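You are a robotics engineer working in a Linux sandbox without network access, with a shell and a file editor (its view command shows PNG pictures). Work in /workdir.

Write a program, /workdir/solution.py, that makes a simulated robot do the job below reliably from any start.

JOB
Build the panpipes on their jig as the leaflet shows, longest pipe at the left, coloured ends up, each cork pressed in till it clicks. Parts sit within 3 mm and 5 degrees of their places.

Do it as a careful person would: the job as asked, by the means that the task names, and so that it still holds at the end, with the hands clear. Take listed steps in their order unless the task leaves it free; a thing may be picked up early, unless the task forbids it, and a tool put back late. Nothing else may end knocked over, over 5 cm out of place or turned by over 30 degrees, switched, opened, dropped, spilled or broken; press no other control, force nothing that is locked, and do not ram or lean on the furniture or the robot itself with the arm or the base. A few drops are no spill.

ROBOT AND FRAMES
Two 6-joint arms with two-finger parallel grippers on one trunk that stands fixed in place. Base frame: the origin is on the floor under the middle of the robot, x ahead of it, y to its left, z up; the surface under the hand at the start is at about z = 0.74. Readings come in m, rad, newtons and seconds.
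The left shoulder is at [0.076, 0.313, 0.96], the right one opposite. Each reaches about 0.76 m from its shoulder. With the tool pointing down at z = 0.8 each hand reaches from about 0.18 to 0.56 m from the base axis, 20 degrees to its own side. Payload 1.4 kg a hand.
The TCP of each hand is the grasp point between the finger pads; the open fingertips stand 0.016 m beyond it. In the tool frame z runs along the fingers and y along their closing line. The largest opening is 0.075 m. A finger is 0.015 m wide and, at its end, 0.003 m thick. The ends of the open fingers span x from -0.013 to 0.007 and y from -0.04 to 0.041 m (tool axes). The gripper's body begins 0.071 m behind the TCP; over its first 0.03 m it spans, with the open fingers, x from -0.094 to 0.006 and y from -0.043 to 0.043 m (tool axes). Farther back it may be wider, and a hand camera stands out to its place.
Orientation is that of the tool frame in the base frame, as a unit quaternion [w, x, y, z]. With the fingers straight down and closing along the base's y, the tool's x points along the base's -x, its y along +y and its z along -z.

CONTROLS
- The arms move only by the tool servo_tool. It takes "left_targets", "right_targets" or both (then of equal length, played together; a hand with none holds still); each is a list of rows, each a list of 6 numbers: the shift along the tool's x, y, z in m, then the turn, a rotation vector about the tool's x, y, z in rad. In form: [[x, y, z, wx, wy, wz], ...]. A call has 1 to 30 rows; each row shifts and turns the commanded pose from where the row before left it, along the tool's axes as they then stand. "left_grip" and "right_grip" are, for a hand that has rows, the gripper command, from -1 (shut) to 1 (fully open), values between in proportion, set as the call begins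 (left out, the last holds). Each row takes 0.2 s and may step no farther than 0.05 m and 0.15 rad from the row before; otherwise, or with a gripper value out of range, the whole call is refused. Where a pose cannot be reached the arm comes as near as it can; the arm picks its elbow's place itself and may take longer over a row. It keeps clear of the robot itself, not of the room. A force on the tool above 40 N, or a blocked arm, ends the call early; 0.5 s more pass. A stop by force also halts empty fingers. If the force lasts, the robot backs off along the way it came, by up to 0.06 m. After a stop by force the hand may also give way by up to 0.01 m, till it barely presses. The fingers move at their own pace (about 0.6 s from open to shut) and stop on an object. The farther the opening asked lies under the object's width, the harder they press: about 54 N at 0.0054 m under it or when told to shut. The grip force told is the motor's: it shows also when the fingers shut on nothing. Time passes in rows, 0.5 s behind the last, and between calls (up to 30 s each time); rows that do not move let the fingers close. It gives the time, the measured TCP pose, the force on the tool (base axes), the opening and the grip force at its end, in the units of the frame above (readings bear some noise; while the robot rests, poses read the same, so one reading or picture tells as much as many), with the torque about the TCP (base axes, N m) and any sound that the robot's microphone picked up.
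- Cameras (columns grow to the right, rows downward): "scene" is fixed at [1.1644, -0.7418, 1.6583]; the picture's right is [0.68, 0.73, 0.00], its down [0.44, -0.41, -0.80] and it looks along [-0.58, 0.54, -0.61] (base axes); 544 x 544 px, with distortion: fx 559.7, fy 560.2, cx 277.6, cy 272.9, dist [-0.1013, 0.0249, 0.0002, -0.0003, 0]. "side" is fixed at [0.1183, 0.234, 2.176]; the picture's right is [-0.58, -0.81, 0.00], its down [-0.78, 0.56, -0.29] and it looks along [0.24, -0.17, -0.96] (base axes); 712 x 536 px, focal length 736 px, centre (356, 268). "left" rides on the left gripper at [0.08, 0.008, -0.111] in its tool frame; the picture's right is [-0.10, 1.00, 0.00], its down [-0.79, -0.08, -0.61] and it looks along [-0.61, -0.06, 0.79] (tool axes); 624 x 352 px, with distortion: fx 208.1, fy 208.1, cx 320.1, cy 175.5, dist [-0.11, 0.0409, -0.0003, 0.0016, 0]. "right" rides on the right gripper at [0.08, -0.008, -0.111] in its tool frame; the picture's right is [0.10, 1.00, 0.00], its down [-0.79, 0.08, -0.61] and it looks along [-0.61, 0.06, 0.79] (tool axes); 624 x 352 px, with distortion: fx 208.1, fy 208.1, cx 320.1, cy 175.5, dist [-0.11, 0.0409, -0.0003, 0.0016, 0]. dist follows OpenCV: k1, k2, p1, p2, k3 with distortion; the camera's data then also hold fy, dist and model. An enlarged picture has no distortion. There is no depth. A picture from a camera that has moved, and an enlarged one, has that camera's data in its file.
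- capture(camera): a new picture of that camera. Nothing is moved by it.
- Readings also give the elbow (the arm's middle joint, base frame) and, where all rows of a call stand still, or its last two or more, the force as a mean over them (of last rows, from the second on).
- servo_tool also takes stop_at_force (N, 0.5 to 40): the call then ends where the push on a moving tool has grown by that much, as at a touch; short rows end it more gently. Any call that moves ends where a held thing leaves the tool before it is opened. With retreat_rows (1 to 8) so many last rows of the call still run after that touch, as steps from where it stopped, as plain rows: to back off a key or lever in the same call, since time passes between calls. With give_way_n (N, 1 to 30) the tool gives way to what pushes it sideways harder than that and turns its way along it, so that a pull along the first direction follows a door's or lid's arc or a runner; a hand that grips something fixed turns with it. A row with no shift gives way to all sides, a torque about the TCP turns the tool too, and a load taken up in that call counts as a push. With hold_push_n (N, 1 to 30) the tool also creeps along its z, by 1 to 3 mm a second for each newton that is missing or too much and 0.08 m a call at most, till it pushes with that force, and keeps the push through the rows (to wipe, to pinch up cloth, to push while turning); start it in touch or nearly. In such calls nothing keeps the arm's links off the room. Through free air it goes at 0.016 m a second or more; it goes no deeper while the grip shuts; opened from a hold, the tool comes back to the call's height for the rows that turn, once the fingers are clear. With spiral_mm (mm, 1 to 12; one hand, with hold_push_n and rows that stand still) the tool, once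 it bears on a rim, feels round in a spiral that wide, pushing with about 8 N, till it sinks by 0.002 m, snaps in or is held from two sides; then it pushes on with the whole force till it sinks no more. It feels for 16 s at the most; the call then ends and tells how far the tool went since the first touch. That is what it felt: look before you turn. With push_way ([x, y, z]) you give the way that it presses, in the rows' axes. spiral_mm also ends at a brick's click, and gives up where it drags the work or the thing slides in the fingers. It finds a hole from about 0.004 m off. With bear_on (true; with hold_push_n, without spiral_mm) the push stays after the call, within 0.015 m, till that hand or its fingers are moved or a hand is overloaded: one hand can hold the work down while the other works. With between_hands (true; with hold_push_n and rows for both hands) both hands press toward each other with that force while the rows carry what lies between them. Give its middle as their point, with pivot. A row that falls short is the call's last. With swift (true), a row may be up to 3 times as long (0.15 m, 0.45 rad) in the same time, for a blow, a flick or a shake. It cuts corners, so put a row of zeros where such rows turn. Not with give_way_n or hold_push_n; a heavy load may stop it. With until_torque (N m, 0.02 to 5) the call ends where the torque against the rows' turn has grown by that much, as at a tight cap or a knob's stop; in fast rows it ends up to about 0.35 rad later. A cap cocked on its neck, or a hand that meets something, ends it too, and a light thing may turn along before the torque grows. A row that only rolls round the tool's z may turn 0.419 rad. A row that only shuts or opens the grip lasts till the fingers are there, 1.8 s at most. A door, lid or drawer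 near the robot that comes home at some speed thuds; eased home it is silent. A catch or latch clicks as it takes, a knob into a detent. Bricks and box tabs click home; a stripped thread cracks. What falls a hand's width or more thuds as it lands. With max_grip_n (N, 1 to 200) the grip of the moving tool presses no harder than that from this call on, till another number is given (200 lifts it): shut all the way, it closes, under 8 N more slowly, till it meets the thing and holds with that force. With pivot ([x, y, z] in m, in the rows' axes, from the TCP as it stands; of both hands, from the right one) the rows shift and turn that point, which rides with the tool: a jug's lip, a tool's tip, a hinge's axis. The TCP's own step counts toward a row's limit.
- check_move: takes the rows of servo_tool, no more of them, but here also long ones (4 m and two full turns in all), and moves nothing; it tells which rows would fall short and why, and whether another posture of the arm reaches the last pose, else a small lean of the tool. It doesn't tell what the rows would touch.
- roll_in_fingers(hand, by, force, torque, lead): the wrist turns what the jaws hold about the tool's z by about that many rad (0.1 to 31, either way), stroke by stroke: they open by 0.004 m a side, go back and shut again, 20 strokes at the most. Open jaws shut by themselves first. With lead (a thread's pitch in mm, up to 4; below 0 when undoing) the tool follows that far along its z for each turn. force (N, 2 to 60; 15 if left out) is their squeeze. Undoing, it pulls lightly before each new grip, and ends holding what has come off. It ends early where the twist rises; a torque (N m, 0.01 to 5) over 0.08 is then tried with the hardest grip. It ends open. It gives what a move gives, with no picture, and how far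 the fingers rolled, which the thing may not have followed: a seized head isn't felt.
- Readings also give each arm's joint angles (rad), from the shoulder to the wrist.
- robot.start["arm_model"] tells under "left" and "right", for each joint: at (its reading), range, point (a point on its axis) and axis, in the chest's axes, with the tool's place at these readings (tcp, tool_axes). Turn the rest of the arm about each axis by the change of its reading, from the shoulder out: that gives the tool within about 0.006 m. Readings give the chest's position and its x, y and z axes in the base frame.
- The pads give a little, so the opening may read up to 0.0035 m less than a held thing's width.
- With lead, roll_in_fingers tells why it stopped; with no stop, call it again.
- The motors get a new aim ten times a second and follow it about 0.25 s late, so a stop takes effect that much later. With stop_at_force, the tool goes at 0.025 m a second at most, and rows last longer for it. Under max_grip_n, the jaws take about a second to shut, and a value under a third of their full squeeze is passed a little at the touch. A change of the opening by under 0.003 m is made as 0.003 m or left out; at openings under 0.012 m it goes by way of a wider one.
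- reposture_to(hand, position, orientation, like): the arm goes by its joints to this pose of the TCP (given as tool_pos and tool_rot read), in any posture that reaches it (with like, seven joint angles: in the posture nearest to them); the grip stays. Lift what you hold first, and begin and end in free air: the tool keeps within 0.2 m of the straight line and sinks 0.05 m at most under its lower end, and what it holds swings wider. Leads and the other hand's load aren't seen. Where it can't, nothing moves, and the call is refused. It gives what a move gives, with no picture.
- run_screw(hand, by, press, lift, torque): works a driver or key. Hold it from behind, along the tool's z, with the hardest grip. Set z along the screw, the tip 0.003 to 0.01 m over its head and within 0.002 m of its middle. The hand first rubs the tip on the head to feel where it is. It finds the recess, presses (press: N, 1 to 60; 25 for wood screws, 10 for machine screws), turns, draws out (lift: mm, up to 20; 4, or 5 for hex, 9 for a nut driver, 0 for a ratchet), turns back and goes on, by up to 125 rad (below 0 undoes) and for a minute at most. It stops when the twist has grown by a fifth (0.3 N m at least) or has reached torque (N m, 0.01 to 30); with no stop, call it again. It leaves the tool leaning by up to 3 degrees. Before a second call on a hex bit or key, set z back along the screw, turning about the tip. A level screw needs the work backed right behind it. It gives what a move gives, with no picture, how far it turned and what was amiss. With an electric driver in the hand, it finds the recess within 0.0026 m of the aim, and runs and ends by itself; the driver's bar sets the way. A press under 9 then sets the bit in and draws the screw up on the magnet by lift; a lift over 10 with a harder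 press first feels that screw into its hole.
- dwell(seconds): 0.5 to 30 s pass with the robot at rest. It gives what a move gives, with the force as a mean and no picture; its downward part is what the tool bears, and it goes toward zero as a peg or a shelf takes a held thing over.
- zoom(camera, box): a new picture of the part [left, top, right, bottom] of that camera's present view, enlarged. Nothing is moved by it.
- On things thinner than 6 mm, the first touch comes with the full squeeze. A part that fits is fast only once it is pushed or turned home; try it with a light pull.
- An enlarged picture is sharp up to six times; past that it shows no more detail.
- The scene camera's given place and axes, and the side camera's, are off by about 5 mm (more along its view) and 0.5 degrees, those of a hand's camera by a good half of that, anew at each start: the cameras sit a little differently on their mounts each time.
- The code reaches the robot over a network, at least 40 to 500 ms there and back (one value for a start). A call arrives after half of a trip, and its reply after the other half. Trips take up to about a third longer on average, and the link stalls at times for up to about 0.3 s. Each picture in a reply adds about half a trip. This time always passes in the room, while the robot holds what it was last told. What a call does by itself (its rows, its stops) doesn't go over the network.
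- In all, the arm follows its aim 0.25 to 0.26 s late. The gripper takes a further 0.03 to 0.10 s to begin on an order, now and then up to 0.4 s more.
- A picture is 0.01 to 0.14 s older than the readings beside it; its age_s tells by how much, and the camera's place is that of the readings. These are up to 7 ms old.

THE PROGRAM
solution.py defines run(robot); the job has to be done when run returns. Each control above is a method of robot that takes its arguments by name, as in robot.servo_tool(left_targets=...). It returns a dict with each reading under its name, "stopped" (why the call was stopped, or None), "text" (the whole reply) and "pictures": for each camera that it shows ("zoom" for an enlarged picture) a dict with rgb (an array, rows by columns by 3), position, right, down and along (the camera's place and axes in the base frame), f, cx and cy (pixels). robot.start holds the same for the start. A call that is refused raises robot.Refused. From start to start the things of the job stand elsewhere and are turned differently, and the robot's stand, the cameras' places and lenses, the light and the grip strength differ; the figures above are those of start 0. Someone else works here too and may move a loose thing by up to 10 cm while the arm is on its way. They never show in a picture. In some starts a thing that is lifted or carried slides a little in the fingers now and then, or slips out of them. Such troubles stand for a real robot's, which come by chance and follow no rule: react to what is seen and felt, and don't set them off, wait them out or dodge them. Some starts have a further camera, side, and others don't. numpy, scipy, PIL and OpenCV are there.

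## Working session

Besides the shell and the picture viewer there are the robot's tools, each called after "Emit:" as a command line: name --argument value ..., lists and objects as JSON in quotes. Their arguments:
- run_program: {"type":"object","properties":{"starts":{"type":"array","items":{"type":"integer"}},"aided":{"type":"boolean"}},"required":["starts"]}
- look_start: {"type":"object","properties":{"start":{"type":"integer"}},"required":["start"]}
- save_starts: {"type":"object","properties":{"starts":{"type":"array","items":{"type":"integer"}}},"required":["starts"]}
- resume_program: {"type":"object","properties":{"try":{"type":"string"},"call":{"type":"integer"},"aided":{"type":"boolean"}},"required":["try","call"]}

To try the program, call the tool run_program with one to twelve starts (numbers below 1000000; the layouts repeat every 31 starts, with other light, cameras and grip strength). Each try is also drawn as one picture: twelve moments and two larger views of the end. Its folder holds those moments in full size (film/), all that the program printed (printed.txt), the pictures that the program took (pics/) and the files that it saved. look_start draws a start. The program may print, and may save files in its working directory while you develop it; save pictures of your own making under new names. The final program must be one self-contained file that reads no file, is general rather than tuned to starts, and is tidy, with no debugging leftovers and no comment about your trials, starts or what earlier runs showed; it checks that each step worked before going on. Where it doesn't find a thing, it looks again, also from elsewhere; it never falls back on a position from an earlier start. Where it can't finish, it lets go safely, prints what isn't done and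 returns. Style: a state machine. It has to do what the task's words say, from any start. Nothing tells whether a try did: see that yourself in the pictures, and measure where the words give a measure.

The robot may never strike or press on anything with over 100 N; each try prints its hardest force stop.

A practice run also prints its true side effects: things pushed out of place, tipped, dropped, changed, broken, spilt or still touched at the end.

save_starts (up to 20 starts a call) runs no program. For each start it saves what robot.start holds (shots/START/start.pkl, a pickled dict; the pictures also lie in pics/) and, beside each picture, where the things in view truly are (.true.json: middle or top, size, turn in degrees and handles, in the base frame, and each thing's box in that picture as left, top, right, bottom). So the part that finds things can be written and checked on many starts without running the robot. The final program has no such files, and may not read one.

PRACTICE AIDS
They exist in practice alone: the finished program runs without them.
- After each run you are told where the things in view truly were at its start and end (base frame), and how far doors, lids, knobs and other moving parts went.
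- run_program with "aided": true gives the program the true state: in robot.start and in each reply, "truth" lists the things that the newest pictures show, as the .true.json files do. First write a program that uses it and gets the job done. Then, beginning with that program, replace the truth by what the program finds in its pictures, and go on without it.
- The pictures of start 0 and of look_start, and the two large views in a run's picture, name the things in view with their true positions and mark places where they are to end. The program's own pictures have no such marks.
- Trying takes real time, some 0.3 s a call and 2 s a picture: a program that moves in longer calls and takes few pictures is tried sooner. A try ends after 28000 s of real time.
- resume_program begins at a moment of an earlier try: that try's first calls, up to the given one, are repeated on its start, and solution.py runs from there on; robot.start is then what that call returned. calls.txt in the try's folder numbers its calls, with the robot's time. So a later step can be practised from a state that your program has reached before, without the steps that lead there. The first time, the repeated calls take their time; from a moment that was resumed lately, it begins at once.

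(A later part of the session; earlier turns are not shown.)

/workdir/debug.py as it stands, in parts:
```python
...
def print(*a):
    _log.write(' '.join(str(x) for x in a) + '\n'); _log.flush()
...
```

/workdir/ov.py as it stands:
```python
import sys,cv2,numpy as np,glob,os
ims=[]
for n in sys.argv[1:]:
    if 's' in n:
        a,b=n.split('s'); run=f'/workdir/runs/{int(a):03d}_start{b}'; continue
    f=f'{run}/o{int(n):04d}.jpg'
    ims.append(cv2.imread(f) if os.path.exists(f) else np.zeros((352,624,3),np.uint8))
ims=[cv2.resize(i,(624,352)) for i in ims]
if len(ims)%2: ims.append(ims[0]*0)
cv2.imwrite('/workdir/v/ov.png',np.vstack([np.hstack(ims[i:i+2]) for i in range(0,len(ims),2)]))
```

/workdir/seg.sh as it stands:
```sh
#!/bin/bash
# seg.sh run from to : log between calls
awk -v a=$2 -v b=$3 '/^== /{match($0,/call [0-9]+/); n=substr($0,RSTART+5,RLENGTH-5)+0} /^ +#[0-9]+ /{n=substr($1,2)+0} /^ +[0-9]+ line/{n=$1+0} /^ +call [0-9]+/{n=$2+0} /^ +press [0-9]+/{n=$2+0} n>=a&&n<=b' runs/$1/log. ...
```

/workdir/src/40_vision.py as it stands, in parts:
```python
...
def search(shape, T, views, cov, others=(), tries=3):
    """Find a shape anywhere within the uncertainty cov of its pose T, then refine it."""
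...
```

```bash
cd /workdir && grep -n "^##\|^!!" runs/030_start53/log.txt | cut -c1-150 | head -30; ./seg.sh 030_start53 160 192 140 | grep -v "pipe 2"
```

```text
35:## plain band at [619.7  -4.4 748. ] cost 0.8 right w27 h73/t43 -> jig [507.6  28.1 778.1] 
90:## pipe 4 at [421.9 348.1 810.5] cost 0.3 left w18 h-5/t30 -> jig [512.   39.1 760.1] 
140:## pipe 3 at [466.1 346.6 821.1] cost 0.3 left w18 h-5/t30 -> jig [507.9  63.2 760.1] 
197:## pipe 2 at [455.6 244.7 829. ] cost 0.3 left w18 h-4/t30 -> jig [506.6  86.  760.1] 
254:## pipe 1 at [458.5 297.1 838. ] cost 0.3 left w18 h106/t30 -> jig [505.7 107.6 760. ] 
399:!! MISHAP the pipe 1 does not go in
534:!! MISHAP the pipe 1 does not go in
671:!! MISHAP the pipe 1 does not go in
716:!! MISHAP the pipe 1 does not sit right
723:## pipe 1 at [407.7 336.6 839.1] cost 0.3 left w18 h33/t30 -> jig [506.1 105.9 760. ] 
777:## pipe 5 at [403.6 248.  804.7] cost 0.5 right w18 h55/t45 -> jig [506.7  21.8 760.1] 
838:## pipe 6 at [356.  304.  797.2] cost 0.6 right w18 h55/t52 -> jig [506.8   0.8 760. ] 
895:## pipe 7 at [351.9 252.5 792.7] cost 0.5 right w18 h35/t45 -> jig [507.1 -19.8 760. ] 
1013:## pipe 8 at [360.3 356.2 788.8] cost 1.1 right w18 h65/t60 -> jig [507.3 -40.7 760. ] 
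1071:## strap band at [689.1 320.8 748. ] cost 3.0 left w27 h7/t35 -> table [390.5  24.7 748. ] DETOUR
1075:!! MISHAP the strap band is not where it was
1092:## strap band at [179.  334.8 748. ] cost 4.7 right w3 h101/t49 -> table [398.1 -15.  748. ] DETOUR
1097:!! MISHAP the strap band is not where it was
1113:## strap band at [389.5 -20.1 748. ] cost 0.5 right w27 h66/t50 -> jig [506.3  33.5 810. ] 
1534:## cork at [ 395.9 -267.1  749. ] cost 0.9 right w18 h-61/t35 -> pipe 1 [505.5 107.9 932.3] 
1589:## cork at [ 491.3 -207.3  759.8] cost 1.3 right w18 h50/t45 -> pipe 2 [506.3  86.4 914.4] 
1660:## cork at [ 538.3 -253.8  759.8] cost 1.3 right w18 h0/t45 -> pipe 3 [506.6  65.1 898.4] 
1729:## cork at [ 584.5 -206.4  759.6] cost 1.4 right w18 h20/t45 -> pipe 4 [506.5  43.8 877.3] 
1803:## cork at [ 444.1 -171.4  749. ] cost 2.6 right w18 h-7/t0 -> pipe 5 [506.7  22.4 865.4] 
1858:!! MISHAP the cork is not seen over its place
1912:## cork at [ 624.3 -175.3  749. ] cost 3.3 right w18 h-6/t30 -> table [321.7 -61.7 749. ] DETOUR
1939:## cork at [319.1 -58.2 749. ] cost 1.0 right w18 h134/t25 -> pipe 6 [506.4   0.6 850.5] 
2015:## cork at [ 568.6 -304.5  749. ] cost 3.2 right w18 h-58/t15 -> table [ 323.8 -118.8  749. ] DETOUR
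2043:## cork at [ 327.3 -119.   749. ] cost 0.9 right w18 h-37/t35 -> pipe 7 [506.2 -19.9 841.5] 
2116:## cork at [ 524.1 -123.9  749. ] cost 5.0 right w25 h84/t24 -> table [415.9  61.3 749. ] DETOUR
 160 line err [0.2 0.4 0.8] turn [ 0.14 -0.04 -0.07] F [0.4 0.2 0.9] gap 27
 #161 pipe stand 0.59/147 [0.3 0.0 0.2 0.2 -0.1 -0.1]
 #161 pipe 1 0.93/68 [-0.1 -0.3 -0.5 -0.1 0.0 -0.1]
 follow pipe 1 True [-0.1 -0.3 -5.0 -0.2 0.1 -0.1]
 162 line err [-0.6 -0.4 1.6] turn [ 0.19 -0.11 0.09] F [-0.1 1.4 0.6] gap 27
 163 line err [ 0.8 0.2 -0.1] turn [ 0.15 0.25 -0. ] F [-1.4 -0.6 -0.3] gap 27
== grasp (call 163, 344s)
 164 line err [ 0.1 -0.2 0.3] turn [0.06 0.36 0.1 ] F [-0.2 -0.4 1.9] gap 27
 167 line err [ 0.4 0.1 -1.8] turn [ 0.02 -0.01 -0.02] F [ 0.3 -0.4 -1.4] gap 16
 168 line err [-0.7 -0.4 -0.7] turn [ 0.04 -0.02 -0.11] F [-0.3 -0.2 -0.8] gap 16
 #169 pipe 1 0.85/63 [1.3 -1.1 0.9 -0.2 -0.5 -0.2]
 follow pipe 1 True [1.3 -1.1 0.9 -0.2 -0.5 -0.2]
== carry (call 169, 355s)
 #172 jig 0.92/71 [-0.0 -0.6 0.0 0.1 -0.0 0.2]
 #173 jig 0.84/154 [-1.0 0.9 0.6 0.1 0.3 -0.1]
 #172 pipe 1 0.85/61 [7.7 0.9 -1.2 0.3 -2.6 -0.7]
 #173 pipe 1 0.99/45 [-2.5 -0.4 0.9 -0.1 0.8 0.1]
 follow pipe 1 True [5.1 2.5 2.9 0.9 -1.7 -0.8]
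 gate 30: part vs seat [ 6.1 2.6 49.5] turn [ 0.42 -1.95 -1. ]
 holding h91/t29 watcher at [338.1 149.5 842. ]
== insert (call 173, 370s)
 174 line h=36.0 err [-0.5 1.7 0.6] turn [ 0.29 -0.1 -0.35] F [0.1 0.8 0.7] gap 16
 175 line h=36.0 err [-0.6 0.6 -0.1] turn [ 0.23 -0. -0.26] F [-1.4 0.5 -0.2] gap 16
 #176 jig 0.94/74 [-0.1 -0.8 0.0 0.1 -0.1 0.0]
 #177 jig 0.82/159 [-0.2 0.0 -0.1 -0.1 0.1 -0.1]
 #176 pipe 1 0.86/60 [2.0 0.2 -0.5 0.1 -0.7 -0.1]
 #177 pipe 1 0.99/52 [-2.9 -0.7 0.4 -0.2 1.0 0.0]
 gate 30: part vs seat [-1.4 1.3 35.8] turn [ 0.24 0.36 -0.41]
 178 line h=32.5 err [-0.2 0.6 -1.4] turn [0.23 0.14 0.04] F [4.1 0.3 0.2] gap 16
 179 line h=32.5 err [-0.2 0.6 -1.4] turn [0.23 0.14 0.04] F [4.7 0.1 0.6] gap 16
 180 line h=32.5 err [-0.2 0.6 -1.4] turn [0.23 0.14 0.04] F [ 4.5 -0.5 0.6] gap 16
 181 line h=29.0 err [-0.3 0.5 0.6] turn [0.23 0.14 0.05] F [4.2 0.6 1.5] gap 16
 182 line h=26.0 err [-0.1 0.1 3.2] turn [ 0.15 0.02 -0.09] F [0.6 0.3 1.6] gap 16
 #183 jig 0.92/79 [-0.4 -0.1 0.0 0.2 0.1 -0.1]
 #184 jig 0.82/152 [-0.1 -0.0 -0.1 -0.0 0.1 -0.0]
 #183 pipe 1 0.86/59 [1.1 0.1 -0.4 0.0 -0.4 -0.2]
 #184 pipe 1 0.99/56 [-2.3 -0.1 0.0 0.0 0.8 -0.0]
 follow pipe 1 True [-1.2 0.1 -0.1 0.0 0.4 -0.2]
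 gate 30: part vs seat [-1.1 0.8 29.2] turn [ 0.17 0.38 -0.23]
 185 line h=36.0 err [-0.1 -0.5 -0.1] turn [-0.06 -0.03 -0.24] F [2.6 0.2 0.6] gap 16
 #186 jig 0.93/79 [0.1 -0.7 0.2 0.0 -0.0 -0.0]
 #187 jig 0.82/158 [-0.1 -0.0 -0.0 -0.0 0.0 -0.0]
 #186 pipe 1 0.87/59 [0.7 0.1 -0.3 0.0 -0.2 0.0]
 #187 pipe 1 0.99/52 [-1.0 -0.2 -0.3 -0.0 0.4 -0.0]
 gate 30: part vs seat [-0.5 0.1 35.6] turn [ 0.02 0.14 -0.26]
 188 line h=32.5 err [ 0.3 -0.4 1. ] turn [-0.07 -0.06 -0.17] F [0.6 0.2 1.1] gap 16
 189 line h=29.0 err [-0.9 0.4 1. ] turn [ 0.08 0.09 -0.25] F [ 0.3 0.4 -0.2] gap 16
 190 line h=26.0 err [-0.4 0.5 2.9] turn [ 0.09 -0.07 -0.06] F [1.1 0.5 1.3] gap 16
 #191 jig 0.94/81 [0.3 0.8 -0.2 0.3 -0.1 0.2]
 #192 jig 0.83/149 [-0.1 -0.0 -0.0 -0.0 0.0 -0.0]
 #191 pipe 1 0.88/59 [0.6 0.1 -0.3 0.0 -0.2 -0.0]
 #192 pipe 1 0.98/56 [-0.7 0.0 0.7 0.0 0.3 0.0]
 gate 30: part vs seat [-0.5 -0.1 29.2] turn [-0. -0.02 -0.28]
```

```bash
cd /workdir && ./seg.sh 030_start53 155 160 140; python3 ov.py 30s53 158 161 169 172 173 184
```

```text
 #155 jig 0.87/139 [-0.2 -0.0 -0.1 0.0 0.0 0.0]
 #155 pipe 3 0.87/74 [0.3 0.1 -0.0 -0.0 -0.1 0.0]
 #155 pipe 2 0.85/99 [0.3 0.2 0.4 -0.4 -0.4 -0.0]
 sits 0.5
== choose (call 155, 327s)
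## pipe 1 at [458.5 297.1 838. ] cost 0.3 left w18 h106/t30 -> jig [505.7 107.6 760. ] 
== approach (call 155, 327s)
 #159 pipe stand 0.62/137 [-1.1 -1.2 1.9 0.0 0.2 -0.3]
 #159 pipe 1 0.88/65 [0.0 -0.1 -0.1 0.0 0.1 -0.0]
 160 line err [0.2 0.4 0.8] turn [ 0.14 -0.04 -0.07] F [0.4 0.2 0.9] gap 27
```

```bash
cd /workdir && python3 ov.py 30s53 159 161 169 172 173 184
```

```text
(no output)
```

View /workdir/v/ov.png

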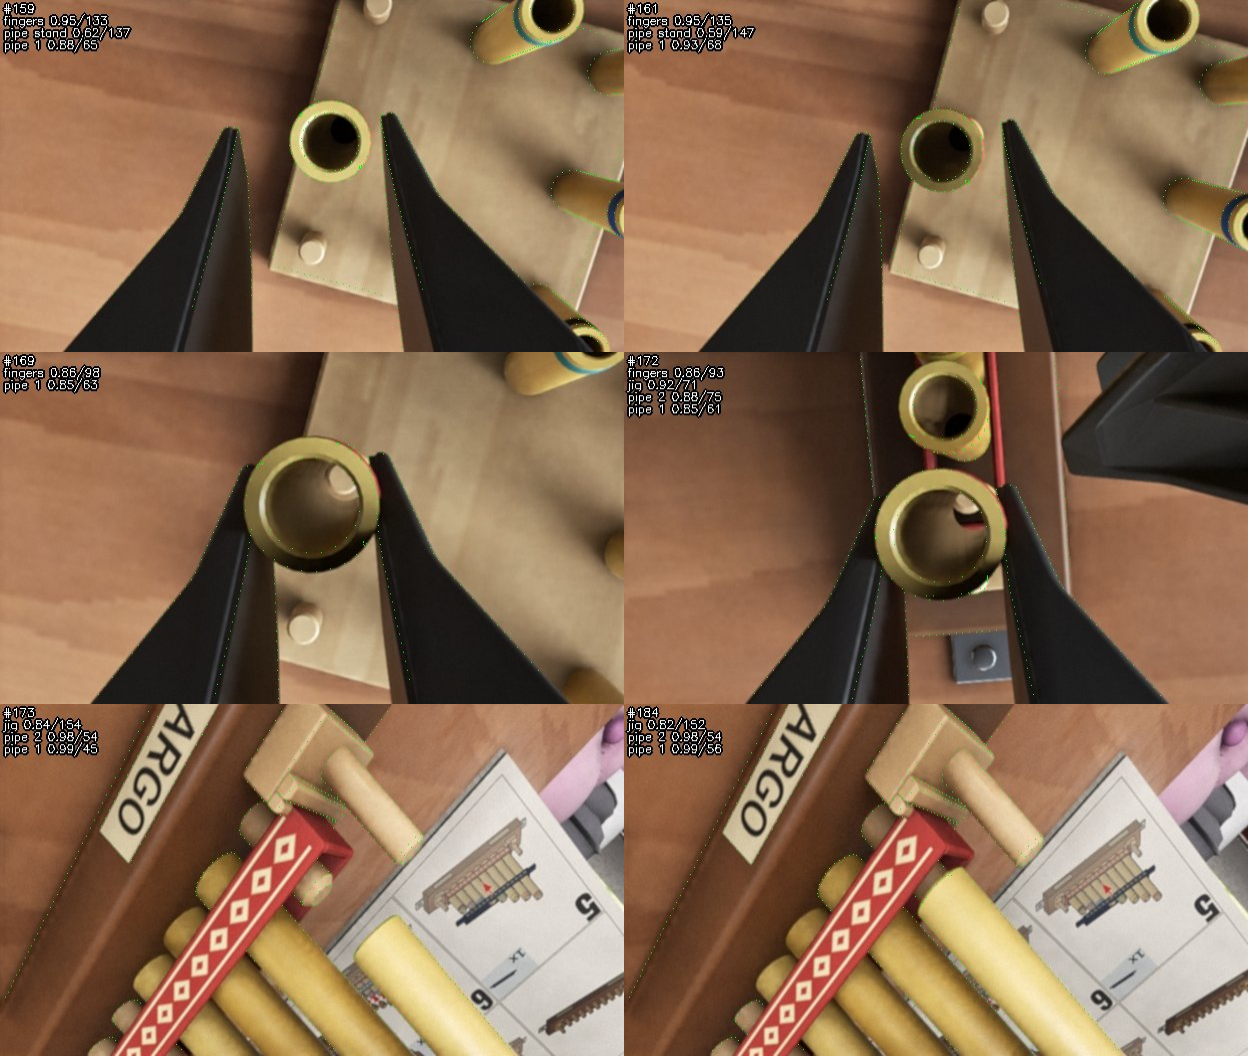

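```bash
cd /workdir && grep -E "#(169|172|173|176|177|183|184|228|229) pipe 1" runs/030_start53/log.txt | cut -c1-150; sed -n 254,720p runs/030_start53/log.txt | grep "gate\|holding\|MISHAP\|follow\|sits" | cut -c1-120 | awk 'NR<=12 || /holding|MISHAP|follow/' | head -60
```

```text
   #169 pipe 1 0.85/63 [1.3 -1.1 0.9 -0.2 -0.5 -0.2] sd[1.7 0.3 0.4 0.1 0.6 0.8]
   #172 pipe 1 0.85/61 [7.7 0.9 -1.2 0.3 -2.6 -0.7] sd[2.5 0.4 0.4 0.1 0.8 1.8]
   #173 pipe 1 0.99/45 [-2.5 -0.4 0.9 -0.1 0.8 0.1] sd[1.7 0.2 0.3 0.1 0.6 1.8]
   #176 pipe 1 0.86/60 [2.0 0.2 -0.5 0.1 -0.7 -0.1] sd[1.6 0.4 0.3 0.1 0.5 1.6]
   #177 pipe 1 0.99/52 [-2.9 -0.7 0.4 -0.2 1.0 0.0] sd[1.3 0.1 0.3 0.1 0.4 1.6]
   #183 pipe 1 0.86/59 [1.1 0.1 -0.4 0.0 -0.4 -0.2] sd[1.2 0.4 0.2 0.1 0.4 1.5]
   #184 pipe 1 0.99/56 [-2.3 -0.1 0.0 0.0 0.8 -0.0] sd[1.0 0.1 0.3 0.1 0.4 1.5]
   #229 pipe 1 0.93/57 [0.2 0.0 -0.2 0.0 -0.1 -0.0] sd[0.8 0.4 0.2 0.1 0.3 0.9]
   follow pipe 1 True [-0.1 -0.3 -5.0 -0.2 0.1 -0.1]
   follow pipe 1 True [1.3 -1.1 0.9 -0.2 -0.5 -0.2]
   follow pipe 1 True [5.1 2.5 2.9 0.9 -1.7 -0.8]
  gate 30: part vs seat [ 6.1  2.6 49.5] turn [ 0.42 -1.95 -1.  ]
   holding h91/t29 watcher at [338.1 149.5 842. ]
  gate 30: part vs seat [-1.4  1.3 35.8] turn [ 0.24  0.36 -0.41]
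   follow pipe 1 True [-1.2 0.1 -0.1 0.0 0.4 -0.2]
  gate 30: part vs seat [-1.1  0.8 29.2] turn [ 0.17  0.38 -0.23]
  gate 30: part vs seat [-0.5  0.1 35.6] turn [ 0.02  0.14 -0.26]
  gate 30: part vs seat [-0.5 -0.1 29.2] turn [-0.   -0.02 -0.28]
  gate 30: part vs seat [ 0.4 -0.2 35.8] turn [-0.08 -0.05  0.21]
  gate 30: part vs seat [ 1.8 -0.5 29.2] turn [-0.16 -0.14  0.3 ]
!! MISHAP the pipe 1 does not go in
   holding h92/t31 watcher at [320.  161.  833.8]
   follow pipe 1 True [-0.0 2.3 -0.0 0.7 0.0 -0.0]
!! MISHAP the pipe 1 does not go in
   holding h92/t32 watcher at [291.3 178.6 829.3]
   follow pipe 1 True [0.3 1.0 0.0 0.3 -0.1 -0.0]
   follow pipe 1 True [0.2 1.4 -0.0 0.5 -0.0 0.0]
   follow pipe 1 True [0.2 1.2 -0.1 0.4 -0.0 0.0]
!! MISHAP the pipe 1 does not go in
   follow pipe 1 True [-1.8 10.3 2.3 3.4 0.6 -0.6]
   holding h129/t35 watcher at [316.   70.3 859.7]
   follow pipe 1 False [1.0 -0.4 -9.4 -1.2 1.1 -0.0]
   follow pipe 1 True [-3.9 -15.8 9.5 0.9 -1.3 -3.5]
!! MISHAP the pipe 1 does not sit right
```

```bash
cd /workdir && cat > retries.py <<'EOF'
import sys,re,glob
for d in sorted(sum([glob.glob(f'runs/{a}*') for a in sys.argv[1:]],[])):
    cur=None; out=[]
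    for l in open(d+'/log.txt'):
        if l.startswith('##'): cur=dict(name=l[3:].split(' at ')[0], to=l.split('-> ')[1].split(' [')[0], gates=0, hold='', call=None); out.append(cur)
        elif cur is None: continue
        elif l.startswith('== insert') and cur['call'] is None: cur['call']=re.search(r'call (\d+)',l)[1]
        elif l.startswith('  gate'): cur['gates']+=1
        elif l.startswith('   holding'): cur['hold']+=l.split()[1]+' '
    print(d[5:], '; '.join(f"{c['name']}>{c['to']} @{c['call']} x{(c['gates']-1)/2-(7 if 'strap' in c['name'] else 0):.0f} {c['hold']}" for c in out if c['gates']>(17 if 'strap' in c['name'] else 3)))
EOF
python3 retries.py 030 023
```

```text
023_start0 pipe 3>jig @99 x2 h-100/t30 ; cork>pipe 5 @631 x2 h-70/t45 ; cork>pipe 7 @774 x2 h-71/t46 
023_start20 plain band>jig @34 x3 h87/t15 
023_start23 pipe 8>jig @329 x2 h60/t73 ; strap band>jig @397 x3 h90/t49 ; pipe 2>pipe stand @None x2 
023_start9 
030_start34 plain band>jig @32 x2 h-92/t14 h-92/t15 ; pipe 7>jig @284 x3 h78/t59 
030_start36 pipe 1>jig @170 x5 h90/t30 ; strap band>jig @408 x2 h90/t35 ; cork>pipe 2 @548 x2 h-71/t50 ; cork>pipe 7 @771 x2 h69/t64 h89/t65 
030_start38 
030_start44 pipe 6>jig @240 x2 h69/t74 ; cork>pipe 7 @728 x2 h89/t63 ; cork>pipe 8 @783 x4 h68/t75 h88/t73 
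030_start48 pipe 6>jig @248 x6 h-128/t30 ; strap band>jig @452 x2 h91/t50 ; cork>pipe 3 @630 x2 h91/t49 h91/t44 h-130/t41 ; cork>pipe 5 @717 x3 h-79/t44 
030_start51 plain band>jig @32 x8 h88/t15 h88/t15 ; pipe 6>jig @311 x2 h56/t76 ; strap band>jig @431 x3 h88/t35 
030_start53 pipe 1>jig @173 x20 h91/t29 h92/t31 h92/t32 h129/t35 ; pipe 7>jig @527 x4 h69/t44 ; cork>pipe 5 @892 x2 h71/t92 h71/t92 
030_start60 plain band>jig @31 x2 h89/t25 ; cork>pipe 1 @463 x2 h-70/t47 
```

```bash
cd /workdir && ./seg.sh 030_start51 27 112 130 | grep -v "#.*jig" | awk 'NR<45 || /gate|MISHAP|holding|follow/'
```

```text
 27 line err [-0.5 -0.2 -2. ] turn [-0.17 0.21 0.1 ] F [ 0.8 0.4 -1.4] gap 26
 #28 plain band 0.90/287 [0.0 0.0 0.8 -0.2 0.2 0.1]
== carry (call 28, 72s)
 #31 plain band 0.86/279 [-0.3 -0.8 0.3 0.4 1.5 -0.1]
 #32 plain band 0.92/300 [0.1 0.8 -0.1 -0.2 -0.4 -0.1]
 follow plain band True [-0.4 0.9 1.5 0.3 1.8 -0.1]
 gate 3: part vs seat [-5.1 -2.6 41.4 -4.1 -2.6 41. ] turn [-0.17 -1.86 -0.35]
 holding h88/t15 watcher at [259.4 207.3 900.6]
== insert (call 32, 83s)
 33 line h=9.4 err [-0.1 -0. 0.2] turn [-0.4 -0.11 -0.14] F [-2.8 -2.8 0.6] gap 26
 #34 plain band 0.85/268 [-0.1 -0.3 0.1 0.2 0.4 0.0]
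 #35 plain band 0.82/352 [-0.2 0.6 -0.2 -0.3 -0.5 0.1]
 gate 3: part vs seat [-2.9 0.8 10. -2.9 0.8 9.1] turn [-0.28 -0.15 -0.01]
 36 line h=5.9 err [-0. -0.6 -0.3] turn [ 0.15 0.12 -0.26] F [0.1 0.9 1. ] gap 26
 37 line h=2.4 err [ 0.4 -0.5 0.5] turn [ 0.07 0.17 -0.09] F [-2.8 -1.2 -0.1] gap 26
 38 line h=-0.6 err [ 1.1 -0.4 1.7] turn [ 0.15 -0.1 -0.11] F [1.6 0.8 2.9] gap 26
 #39 plain band 0.76/269 [0.0 -0.2 0.1 0.0 0.2 0.1]
 #40 plain band 0.79/351 [-0.2 0.5 0.1 -0.3 -0.3 0.0]
 gate 3: part vs seat [ 0.1 0.6 1.2 -0.2 0.6 2.3] turn [ 0.36 -0.06 0.09]
 41 line h=9.4 err [ 0.7 -0.4 -2.3] turn [0.19 0.16 0.19] F [ 0.1 0.1 -0.9] gap 26
 42 line h=9.4 err [-0. -0.6 -1.5] turn [0.12 0.37 0.28] F [ 2.7 2.3 -1.3] gap 26
 43 line h=9.4 err [-0. -0.6 -1.5] turn [0.12 0.37 0.28] F [ 3. 1.8 -0.5] gap 26
 #44 plain band 0.84/269 [-0.0 -0.2 0.1 0.1 0.3 -0.0]
 #45 plain band 0.81/356 [0.0 0.2 -0.6 -0.3 -0.3 0.0]
 gate 3: part vs seat [-0.7 -0.3 6.4 -1.7 -0.3 7. ] turn [0.18 0.35 0.34]
 46 line h=5.9 err [-0.8 -0.2 -0. ] turn [-0.13 -0.04 0.19] F [ 4. 3.6 -0.6] gap 26
 47 line h=5.9 err [0.5 0.8 1.5] turn [-0.04 -0.12 0.32] F [0.3 0.4 0.6] gap 26
 48 line h=5.9 err [-1. -0.4 -0.6] turn [-0.2 0.07 0.4 ] F [ 2.6 2.2 -0.9] gap 26
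 49 line h=2.4 err [-0. 0.4 1.2] turn [-0.03 -0.1 0.34] F [-3.5 -3.5 0.8] gap 26
 50 line h=-0.6 err [0.2 0.6 2. ] turn [ 0.04 -0.19 0.4 ] F [1. 0.6 0.9] gap 26
 #51 plain band 0.78/268 [0.0 -0.1 0.1 -0.1 0.2 -0.0]
 #52 plain band 0.79/351 [-0.2 0.4 0.1 -0.4 -0.3 -0.0]
 gate 3: part vs seat [ 0.5 0.8 1.4 -0.5 0.9 2.5] turn [ 0.36 -0.15 0.33]
 53 line h=9.4 err [1. 1.2 0.2] turn [ 0.34 -0.13 0.27] F [-2. -2.5 -0.7] gap 26
 54 line h=9.4 err [-0.1 0.2 -0.6] turn [0.17 0.04 0.3 ] F [3.1 2.8 0.5] gap 26
 #55 plain band 0.84/269 [0.0 -0.1 -0.0 0.1 0.2 -0.0]
 #56 plain band 0.83/354 [-0.0 0.4 -0.4 -0.4 -0.3 0.1]
 gate 3: part vs seat [ 0.1 0.4 7.6 -0.9 0.4 8.5] turn [0.3 0.08 0.34]
 57 line h=5.9 err [0.4 1. 1.8] turn [0.38 0. 0.27] F [-2.5 -2.5 0. ] gap 26
 58 line h=5.9 err [0.1 0.1 0.8] turn [0.36 0.02 0.2 ] F [0.9 1.3 0.2] gap 26
 59 line h=2.4 err [-0.6 -0.5 -0.5] turn [0.27 0.11 0.15] F [2.6 1.7 0.3] gap 26
 60 line h=-0.6 err [-0.1 -0.2 1.6] turn [0.34 0.02 0.14] F [-0.2 0.4 1.6] gap 26
 #61 plain band 0.72/268 [0.1 -0.2 -0.0 0.0 0.2 0.0]
 #62 plain band 0.79/351 [-0.2 0.5 0.1 -0.2 -0.4 0.0]
 gate 3: part vs seat [ 0.8 0.4 0.9 -0. 0.4 2.1] turn [0.4 0.18 0.26]
 gate 3: part vs seat [-1.6 -0.4 9. -2.9 -0.3 8.6] turn [-0.13 0.13 0.43]
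 gate 3: part vs seat [-0.1 0.8 2. -0.3 0.8 2.3] turn [ 0.11 -0.06 0.07]
 gate 3: part vs seat [-0.3 0.6 7.6 -0.5 0.6 7.6] turn [-0.01 0.19 0.05]
 gate 3: part vs seat [0.6 1.5 2. 0.6 1.5 3. ] turn [ 0.34 -0.16 0.01]
 gate 3: part vs seat [-0.8 -0.6 8.2 -0. -0.6 9. ] turn [ 0.27 -0.11 -0.26]
 gate 3: part vs seat [-0.8 -0.7 2.3 -0.1 -0.7 0.7] turn [-0.5 0.21 -0.24]
!! MISHAP the plain band does not go in
 gate 3: part vs seat [-1.4 -1. 38.7 -0.6 -1.1 37.5] turn [-0.4 0.24 -0.27]
 holding h88/t15 watcher at [317.9 230.9 861.3]
 gate 3: part vs seat [ 0.5 0.4 10.2 0.6 0.4 9.9] turn [-0.1 -0.22 -0.03]
 gate 3: part vs seat [-0.1 0.1 0.7 -0.1 0.1 0.2] turn [-0.16 0.02 -0.01]
```

```bash
cd /workdir && ./seg.sh 030_start53 0 16 130 | head -40; ./seg.sh 030_start53 610 645 130 | grep -v "#.* jig\|#.*block\|#.*stand"
```

```text
== survey (call 0, 1s)
 #5 find jig 0.88/537 
 at [489.5 10.6 770.7] yaw -3 3.1s
 #6 jig 0.82/544 [26.2 17.4 3.3 -0.3 -1.8 2.7]
 #7 find pipe stand 0.86/512 
 at [412.1 293.5 763.3] yaw -6 3.7s
 #7 find plain band 0.63/478 
 at [610.1 -7.3 748. ] yaw 161 2.5s
 #7 find strap band 0.96/70 
 at [693.1 304.9 748. ] yaw 95 2.6s
 #8 find cork block 0.70/383 
 at [ 525.7 -217.8 749. ] yaw -1 3.2s
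 #8 plain band 0.57/484 [-1.1 5.2 0.1 0.4 -0.3 0.1]
 #8 strap band 0.03/365 BAD [0.4 21.2 -0.3 -0.1 0.0 0.2]
 #9 find leaflet 0.99/71 
 at [830.8 -36.3 893. ] yaw -3 0.6s
 #10 leaflet 1.00/82 [-0.1 1.0 -1.3 -0.1 0.2 0.1]
== choose (call 10, 34s)
== count_corks (call 10, 34s)
 #11 cork block 0.78/383 [1.8 -0.0 -1.8 0.2 0.0 0.0]
 #11 cork 0.91/72 [0.8 0.3 0.4 0.2 0.0 -0.0]
 #11 cork 0.95/72 [0.3 0.5 0.0 -0.1 -0.3 0.0]
 #11 cork 0.94/71 [-0.2 0.3 -0.3 0.2 -0.4 0.1]
 #11 find cork 0.91/97 
 at [ 565.5 -311.1 749. ] yaw -59 0.3s
 #11 find cork 0.88/96 
 at [ 392.3 -271. 749. ] yaw -62 0.6s
 #11 find cork 0.85/99 
 at [ 442.6 -176.3 749. ] yaw -8 0.5s
 #11 find cork 0.86/84 
 at [ 523.6 -129.5 749. ] yaw -67 0.3s
 #11 find cork 0.75/86 
 at [ 622.1 -181.6 749. ] yaw -7 0.2s
== choose (call 11, 37s)
## plain band at [619.7 -4.4 748. ] cost 0.8 right w27 h73/t43 -> jig [507.6 28.1 778.1] 
== approach (call 11, 37s)
 #14 jig 0.82/261 [2.0 5.5 5.6 0.1 0.4 0.1]
 #14 pipe stand 0.82/223 [-2.8 0.1 -0.0 0.2 -0.5 0.2]
 #14 plain band 0.83/285 [-0.7 -1.5 -1.0 0.1 -0.3 0.0]
 follow plain band True [-1.7 -1.8 -0.1 -0.0 0.0 -0.0]
 #610 pipe 7 0.91/75 [0.3 -0.0 0.1 -0.1 -0.1 -0.0]
 #610 pipe 8 0.92/102 [0.5 -0.1 0.1 -0.2 -0.2 0.0]
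 sits 0.3
== choose (call 610, 1190s)
## strap band at [689.1 320.8 748. ] cost 3.0 left w27 h7/t35 -> table [390.5 24.7 748. ] DETOUR
== approach (call 610, 1190s)
 #613 strap band 0.02/244 BAD [-0.5 3.9 -0.0 0.0 0.0 0.1]
 follow strap band False [0.0 0.0 0.0 0.0 0.0 0.0]
!! MISHAP the strap band is not where it was
== recover (call 613, 1198s)
== choose (call 613, 1198s)
== search (call 613, 1198s)
 #627 find strap band 0.69/36 
 at [179. 334.8 748. ] yaw 11 0.7s
== choose (call 627, 1235s)
## strap band at [179. 334.8 748. ] cost 4.7 right w3 h101/t49 -> table [398.1 -15. 748. ] DETOUR
== approach (call 627, 1235s)
 #631 strap band 0.07/256 BAD [2.7 0.3 -0.5 0.1 -0.1 -0.3]
 follow strap band False [0.0 0.0 0.0 0.0 0.0 0.0]
!! MISHAP the strap band is not where it was
== recover (call 631, 1246s)
== choose (call 632, 1248s)
== search (call 632, 1248s)
```

```bash
cd /workdir && ./seg.sh 030_start51 778 866 130 | grep -v "#.* jig\|#.*block\|#.*stand\|line\|pipe [0-9] [01]\|gate" | head -70; python3 ov.py 30s53 7 627 30s51 11 782 839 842
```

```text
 #780 cork 0.62/85 [0.1 -0.1 -0.1 -0.4 0.1 -0.0]
 #782 cork 0.53/84 BAD [0.1 -0.0 0.1 0.1 0.3 0.0]
 follow cork False [0.0 0.0 0.0 0.0 0.0 0.0]
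!! MISHAP the cork is not where it was
== recover (call 782, 1377s)
== choose (call 783, 1378s)
## cork at [ 465. -124.4 747.2] cost 6.9 right w25 h-89/t8 -> table [309.6 39.3 749. ] DETOUR
== approach (call 783, 1379s)
 #786 cork 0.80/72 [1.3 0.2 0.7 -0.1 -0.2 1.7]
 follow cork True [1.2 0.4 0.8 -0.1 -0.1 1.7]
 #788 cork 0.80/67 [-0.2 0.0 -0.2 -0.3 -0.4 1.3]
== grasp (call 789, 1391s)
== carry (call 794, 1398s)
 holding h39/t24 watcher at [ 149.1 390.1 1112.6]
== insert (call 796, 1406s)
== release (call 798, 1409s)
 #802 cork 0.73/92 [0.4 2.5 -3.5 -1.2 0.4 -0.1]
 follow cork True [0.0 2.0 -3.1 -1.2 0.0 -0.0]
 #802 cork 0.73/93 [0.1 0.0 0.0 -0.0 0.4 -0.0]
== choose (call 802, 1414s)
## cork at [308.1 41.1 749. ] cost 0.5 right w18 h69/t45 -> pipe 7 [450. -37.2 841.3] 
== approach (call 802, 1414s)
 #804 cork 0.80/81 [-0.1 -2.1 -1.3 -0.2 0.3 -0.0]
 follow cork True [0.0 -1.7 -0.8 -0.2 0.0 0.0]
 #806 cork 0.70/70 [-0.2 -0.1 -0.7 -0.4 -0.1 0.1]
== grasp (call 807, 1420s)
 #813 cork 0.73/37 [-0.6 0.0 0.1 -0.0 0.6 -0.0]
== carry (call 813, 1427s)
 #817 cork 0.75/45 [-0.3 -0.6 -0.6 0.1 -0.0 -0.0]
 #818 cork 0.71/46 [-0.0 0.2 0.5 0.2 0.1 -0.1]
 #817 cork 0.69/27 [-0.0 -0.0 0.0 -0.4 0.1 -0.1]
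 #818 cork 0.64/64 [0.4 -0.1 1.9 0.0 -0.2 0.0]
 follow cork True [0.2 -0.1 1.0 -0.3 -0.1 -0.1]
 holding h-83/t44 watcher at [309.5 96.4 889. ]
== insert (call 818, 1446s)
 #820 cork 0.82/44 [-0.2 0.4 0.2 -0.4 -0.1 0.0]
 #821 cork 0.69/49 [0.0 0.0 0.2 0.2 0.0 -0.0]
 #820 cork 0.68/29 [-0.0 0.0 -0.1 0.0 0.0 0.0]
 #821 cork 0.80/59 [0.2 -0.0 0.7 0.2 -0.5 0.0]
 #825 cork 0.81/45 [-0.1 0.1 0.1 -0.3 0.0 0.0]
 #826 cork 0.64/48 [0.0 0.0 0.2 0.2 -0.0 -0.0]
 #825 cork 0.66/30 [-0.1 -0.0 -0.1 0.1 0.1 0.0]
 #826 cork 0.81/34 [0.1 -0.0 0.5 0.0 -0.2 0.0]
== release (call 827, 1460s)
 #831 cork 0.80/46 [-0.3 0.1 0.0 -0.2 -0.1 0.1]
 #832 cork 0.62/51 [0.0 0.0 0.2 0.2 0.1 0.0]
 #831 cork 0.81/52 [0.1 -0.3 -0.1 -0.0 0.3 0.0]
 #832 cork 0.72/46 [0.2 0.1 0.8 -0.4 -0.3 0.0]
 sits 0.6
== choose (call 832, 1464s)
== search (call 832, 1464s)
 #836 find cork 0.73/89 
 at [401.8 -81. 749. ] yaw -113 0.2s
== choose (call 836, 1474s)
## cork at [401.8 -81. 749. ] cost 5.1 left w25 h-8/t48 -> table [343.6 -17.4 749. ] DETOUR
== approach (call 836, 1475s)
 #840 cork 0.58/85 [0.3 -0.2 -0.2 0.4 0.3 -0.0]
 #842 cork 0.53/84 BAD [0.2 -0.0 0.1 0.3 0.4 -0.0]
 follow cork False [0.0 0.0 0.0 0.0 0.0 0.0]
!! MISHAP the cork is not where it was
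== recover (call 842, 1486s)
== choose (call 843, 1488s)
== search (call 843, 1488s)
 #847 find cork 0.68/87 
 at [401.8 -80.9 749. ] yaw -112 0.2s
== choose (call 847, 1498s)
## cork at [401.8 -80.9 749. ] cost 5.0 right w25 h-7/t48 -> table [380.9 52.8 749. ] DETOUR
== approach (call 847, 1498s)
 #849 cork 0.60/88 [0.3 -0.1 -0.2 -0.5 0.2 -0.0]
 #851 cork 0.52/87 BAD [0.1 0.0 0.0 -0.2 0.1 0.0]
```

View /workdir/v/ov.png

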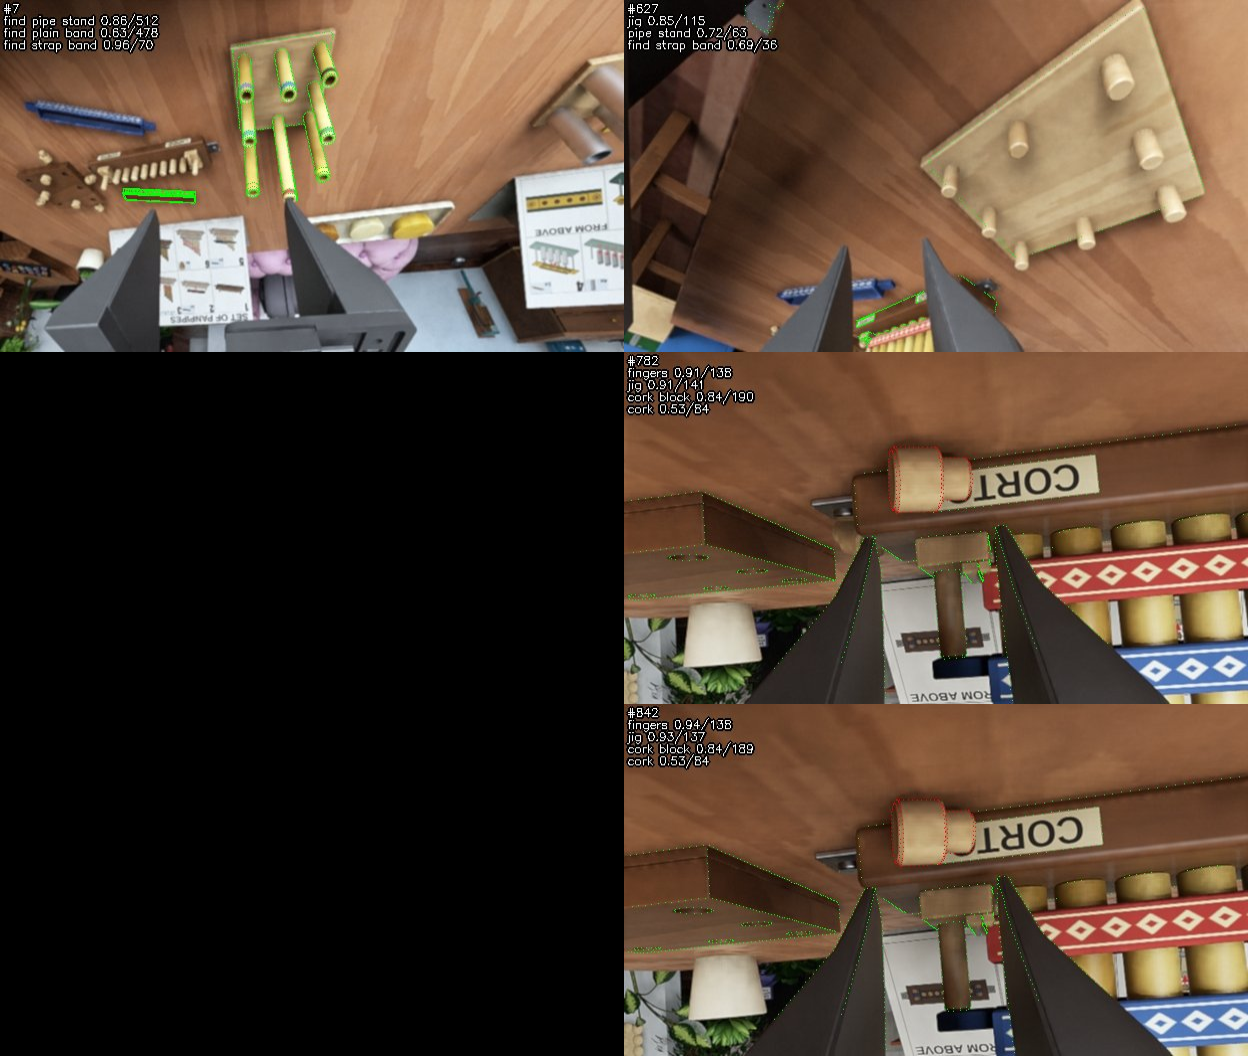

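```bash
cd /workdir && ./seg.sh 030_start44 776 820 130 | grep -v "#.* jig\|#.*block\|#.*stand\|pipe [0-9] [01]" | awk 'NR<48 || !/line/' | head -64; python3 ov.py 30s44 782 783 813 814 30s36 773 774
```

```text
 776 line err [ 0.5 0.9 -1.4] turn [ 0.16 -0.04 -0.01] F [ 1.1 2.3 -1. ] gap 17
 777 line err [-0.7 -0.7 -0.8] turn [0.05 0.16 0.15] F [-1.5 0.4 -1. ] gap 17
 #778 cork 0.69/59 [0.2 0.1 0.0 0.1 -0.3 0.0]
== carry (call 778, 1451s)
 #782 cork 0.77/31 [-0.0 -0.4 0.3 0.2 0.0 -0.0]
 #783 cork 0.75/56 [-0.3 0.1 0.4 0.2 0.0 -0.1]
 #782 cork 0.60/53 [-0.5 -0.0 -0.0 -0.0 0.1 0.0]
 #783 cork 0.73/37 [3.2 0.5 -0.8 0.5 0.7 -0.1]
 gate 9: part vs seat [ 0.5 -0.5 26. ] turn [ 0.24 -0.38 -0.07]
 holding h68/t75 watcher at [296. 137.5 899.2]
== insert (call 783, 1470s)
 784 line h=15.0 err [-0.6 1. -0.2] turn [ 0.2 -0.01 -0. ] F [ 0.5 -0.1 2.2] gap 17
 785 line h=15.0 err [ 0.6 0.7 -0.4] turn [0.22 0.27 0.03] F [-2.9 -0.9 0. ] gap 17
 786 line h=15.0 err [-0.1 0.1 -1. ] turn [ 0.1 0.31 -0.01] F [ 1.6 1. -0.9] gap 17
 #787 cork 0.74/10 BAD [0.0 0.1 -0.2 0.0 -0.2 0.0]
 #788 cork 0.76/56 [-0.1 0.0 0.2 0.1 0.1 -0.0]
 #787 cork 0.61/53 [-0.4 -0.2 0.1 -0.4 0.0 -0.0]
 #788 cork 0.72/38 [1.3 0.2 -0.2 0.3 0.4 -0.1]
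 gate 9: part vs seat [ 0.1 -1. 13.8] turn [ 0.37 0.27 -0.1 ]
 789 line h=11.5 err [ 0.1 -0.5 -0.3] turn [ 0.01 0.22 -0.12] F [-1.1 -1.3 1.7] gap 17
 790 line h=8.0 err [-0.3 -0.3 0.4] turn [-0.01 0.4 -0.02] F [-1.1 0.3 0.8] gap 17
 791 line h=5.0 err [0.3 0.2 2.2] turn [0.17 0.13 0.04] F [-1.4 -0.4 2.5] gap 17
 #792 cork 0.39/6 BAD [0.0 0.0 -0.1 -0.0 -0.0 -0.0]
 #793 cork 0.77/56 [-0.0 0.0 0.1 0.1 0.0 -0.0]
 #792 cork 0.51/40 BAD [-0.1 0.0 -0.2 0.3 0.2 0.0]
 #793 cork 0.64/22 [0.6 0.1 -0.1 -0.0 -0.1 -0.1]
 gate 9: part vs seat [ 0.6 -0.8 7.8] turn [ 0.09 -0.02 -0.04]
 794 line h=15.0 err [ 0.6 0.2 -1.3] turn [-0.01 0.16 -0. ] F [ 0.6 0.1 -1.6] gap 17
 795 line h=15.0 err [ 0.2 0. -0.9] turn [ 0.01 0.15 -0.01] F [ 2. 1.3 -1.7] gap 17
 #796 cork 0.70/10 BAD [0.1 0.1 -0.1 0.0 -0.1 -0.0]
 #797 cork 0.76/56 [-0.0 0.0 0.1 0.1 0.0 -0.0]
 #796 cork 0.58/54 [-0.1 -0.0 0.0 0.3 1.4 0.1]
 #797 cork 0.70/39 [0.1 0.1 0.1 0.5 -0.9 0.2]
 follow cork True [0.4 0.0 -0.2 1.1 1.9 0.4]
 gate 9: part vs seat [ 0.9 -0.2 13.5] turn [ 1.36 -1.56 0.41]
 798 line h=11.5 err [ 0.1 -0.4 -0.4] turn [ 0.17 0.36 -0.11] F [ 0.5 0.5 -1.3] gap 17
 799 line h=8.0 err [ 0. -0.3 1.7] turn [ 0.17 0.36 -0.06] F [-0.4 -0.8 1.6] gap 17
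 800 line h=5.0 err [-0.3 -0.4 1.7] turn [ 0.16 0.37 -0.02] F [ 0.1 -0.8 -0.1] gap 17
 #801 cork 0.71/4 BAD [-0.0 -0.0 0.1 0.1 0.0 0.0]
 #802 cork 0.76/55 [-0.0 -0.0 0.1 0.1 -0.0 -0.0]
 #801 cork 0.41/40 BAD [0.0 0.0 -0.1 -0.2 0.0 0.1]
 #802 cork 0.69/19 [0.6 0.1 0.1 -0.1 -0.4 -0.0]
 gate 9: part vs seat [-0. -0.8 7.3] turn [-0.09 0.54 -0.07]
 803 line h=15.0 err [-1.1 -0.6 -0.3] turn [-0.05 0.64 -0.06] F [ 0. -0.5 -1.8] gap 17
 804 line h=15.0 err [-1.1 -0.6 -0.3] turn [-0.05 0.64 -0.06] F [-1.3 0.5 -1.2] gap 17
 805 line h=15.0 err [ 0.3 -0.1 1.5] turn [ 0.34 0. -0.2 ] F [ 0.8 -0.3 -0.5] gap 17
 #806 cork 0.74/15 BAD [0.1 0.1 -0.1 0.2 -0.1 -0.0]
 #807 cork 0.76/56 [-0.0 0.0 0.1 0.1 0.0 -0.0]
 #806 cork 0.53/54 BAD [-0.0 -0.1 0.2 -0.1 0.0 0.0]
 #807 cork 0.79/37 [0.2 0.1 0.0 0.2 -0.2 0.0]
 gate 9: part vs seat [ 1.5 -0.1 16.7] turn [ 0.19 -0.04 -0.08]
 #813 cork 0.39/2 BAD [-0.0 0.1 -0.1 -0.0 -0.0 0.0]
 #814 cork 0.76/53 [-0.0 -0.0 0.1 0.1 0.0 -0.0]
 #813 cork 0.47/34 BAD [-0.1 0.1 -0.3 -0.1 0.3 0.1]
 #814 cork 0.61/12 BAD [0.4 0.1 -0.0 -0.1 -0.1 -0.1]
 follow cork False [0.0 0.0 0.0 0.0 0.0 0.0]
!! MISHAP the cork is not seen over its place
== recover (call 814, 1512s)
== carry (call 815, 1515s)
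 #819 cork 0.68/35 [0.2 0.3 -0.3 0.3 0.3 -0.1]
 #820 cork 0.78/57 [0.1 -0.1 0.1 -0.1 0.1 -0.0]
 #819 cork 0.66/49 [0.0 -0.1 0.1 -0.5 -0.1 0.0]
 #820 cork 0.45/39 BAD [-0.2 0.0 -0.0 -0.2 0.2 0.0]
 gate 9: part vs seat [-1.5 -0.4 26.1] turn [0.1 0.41 0.07]
```

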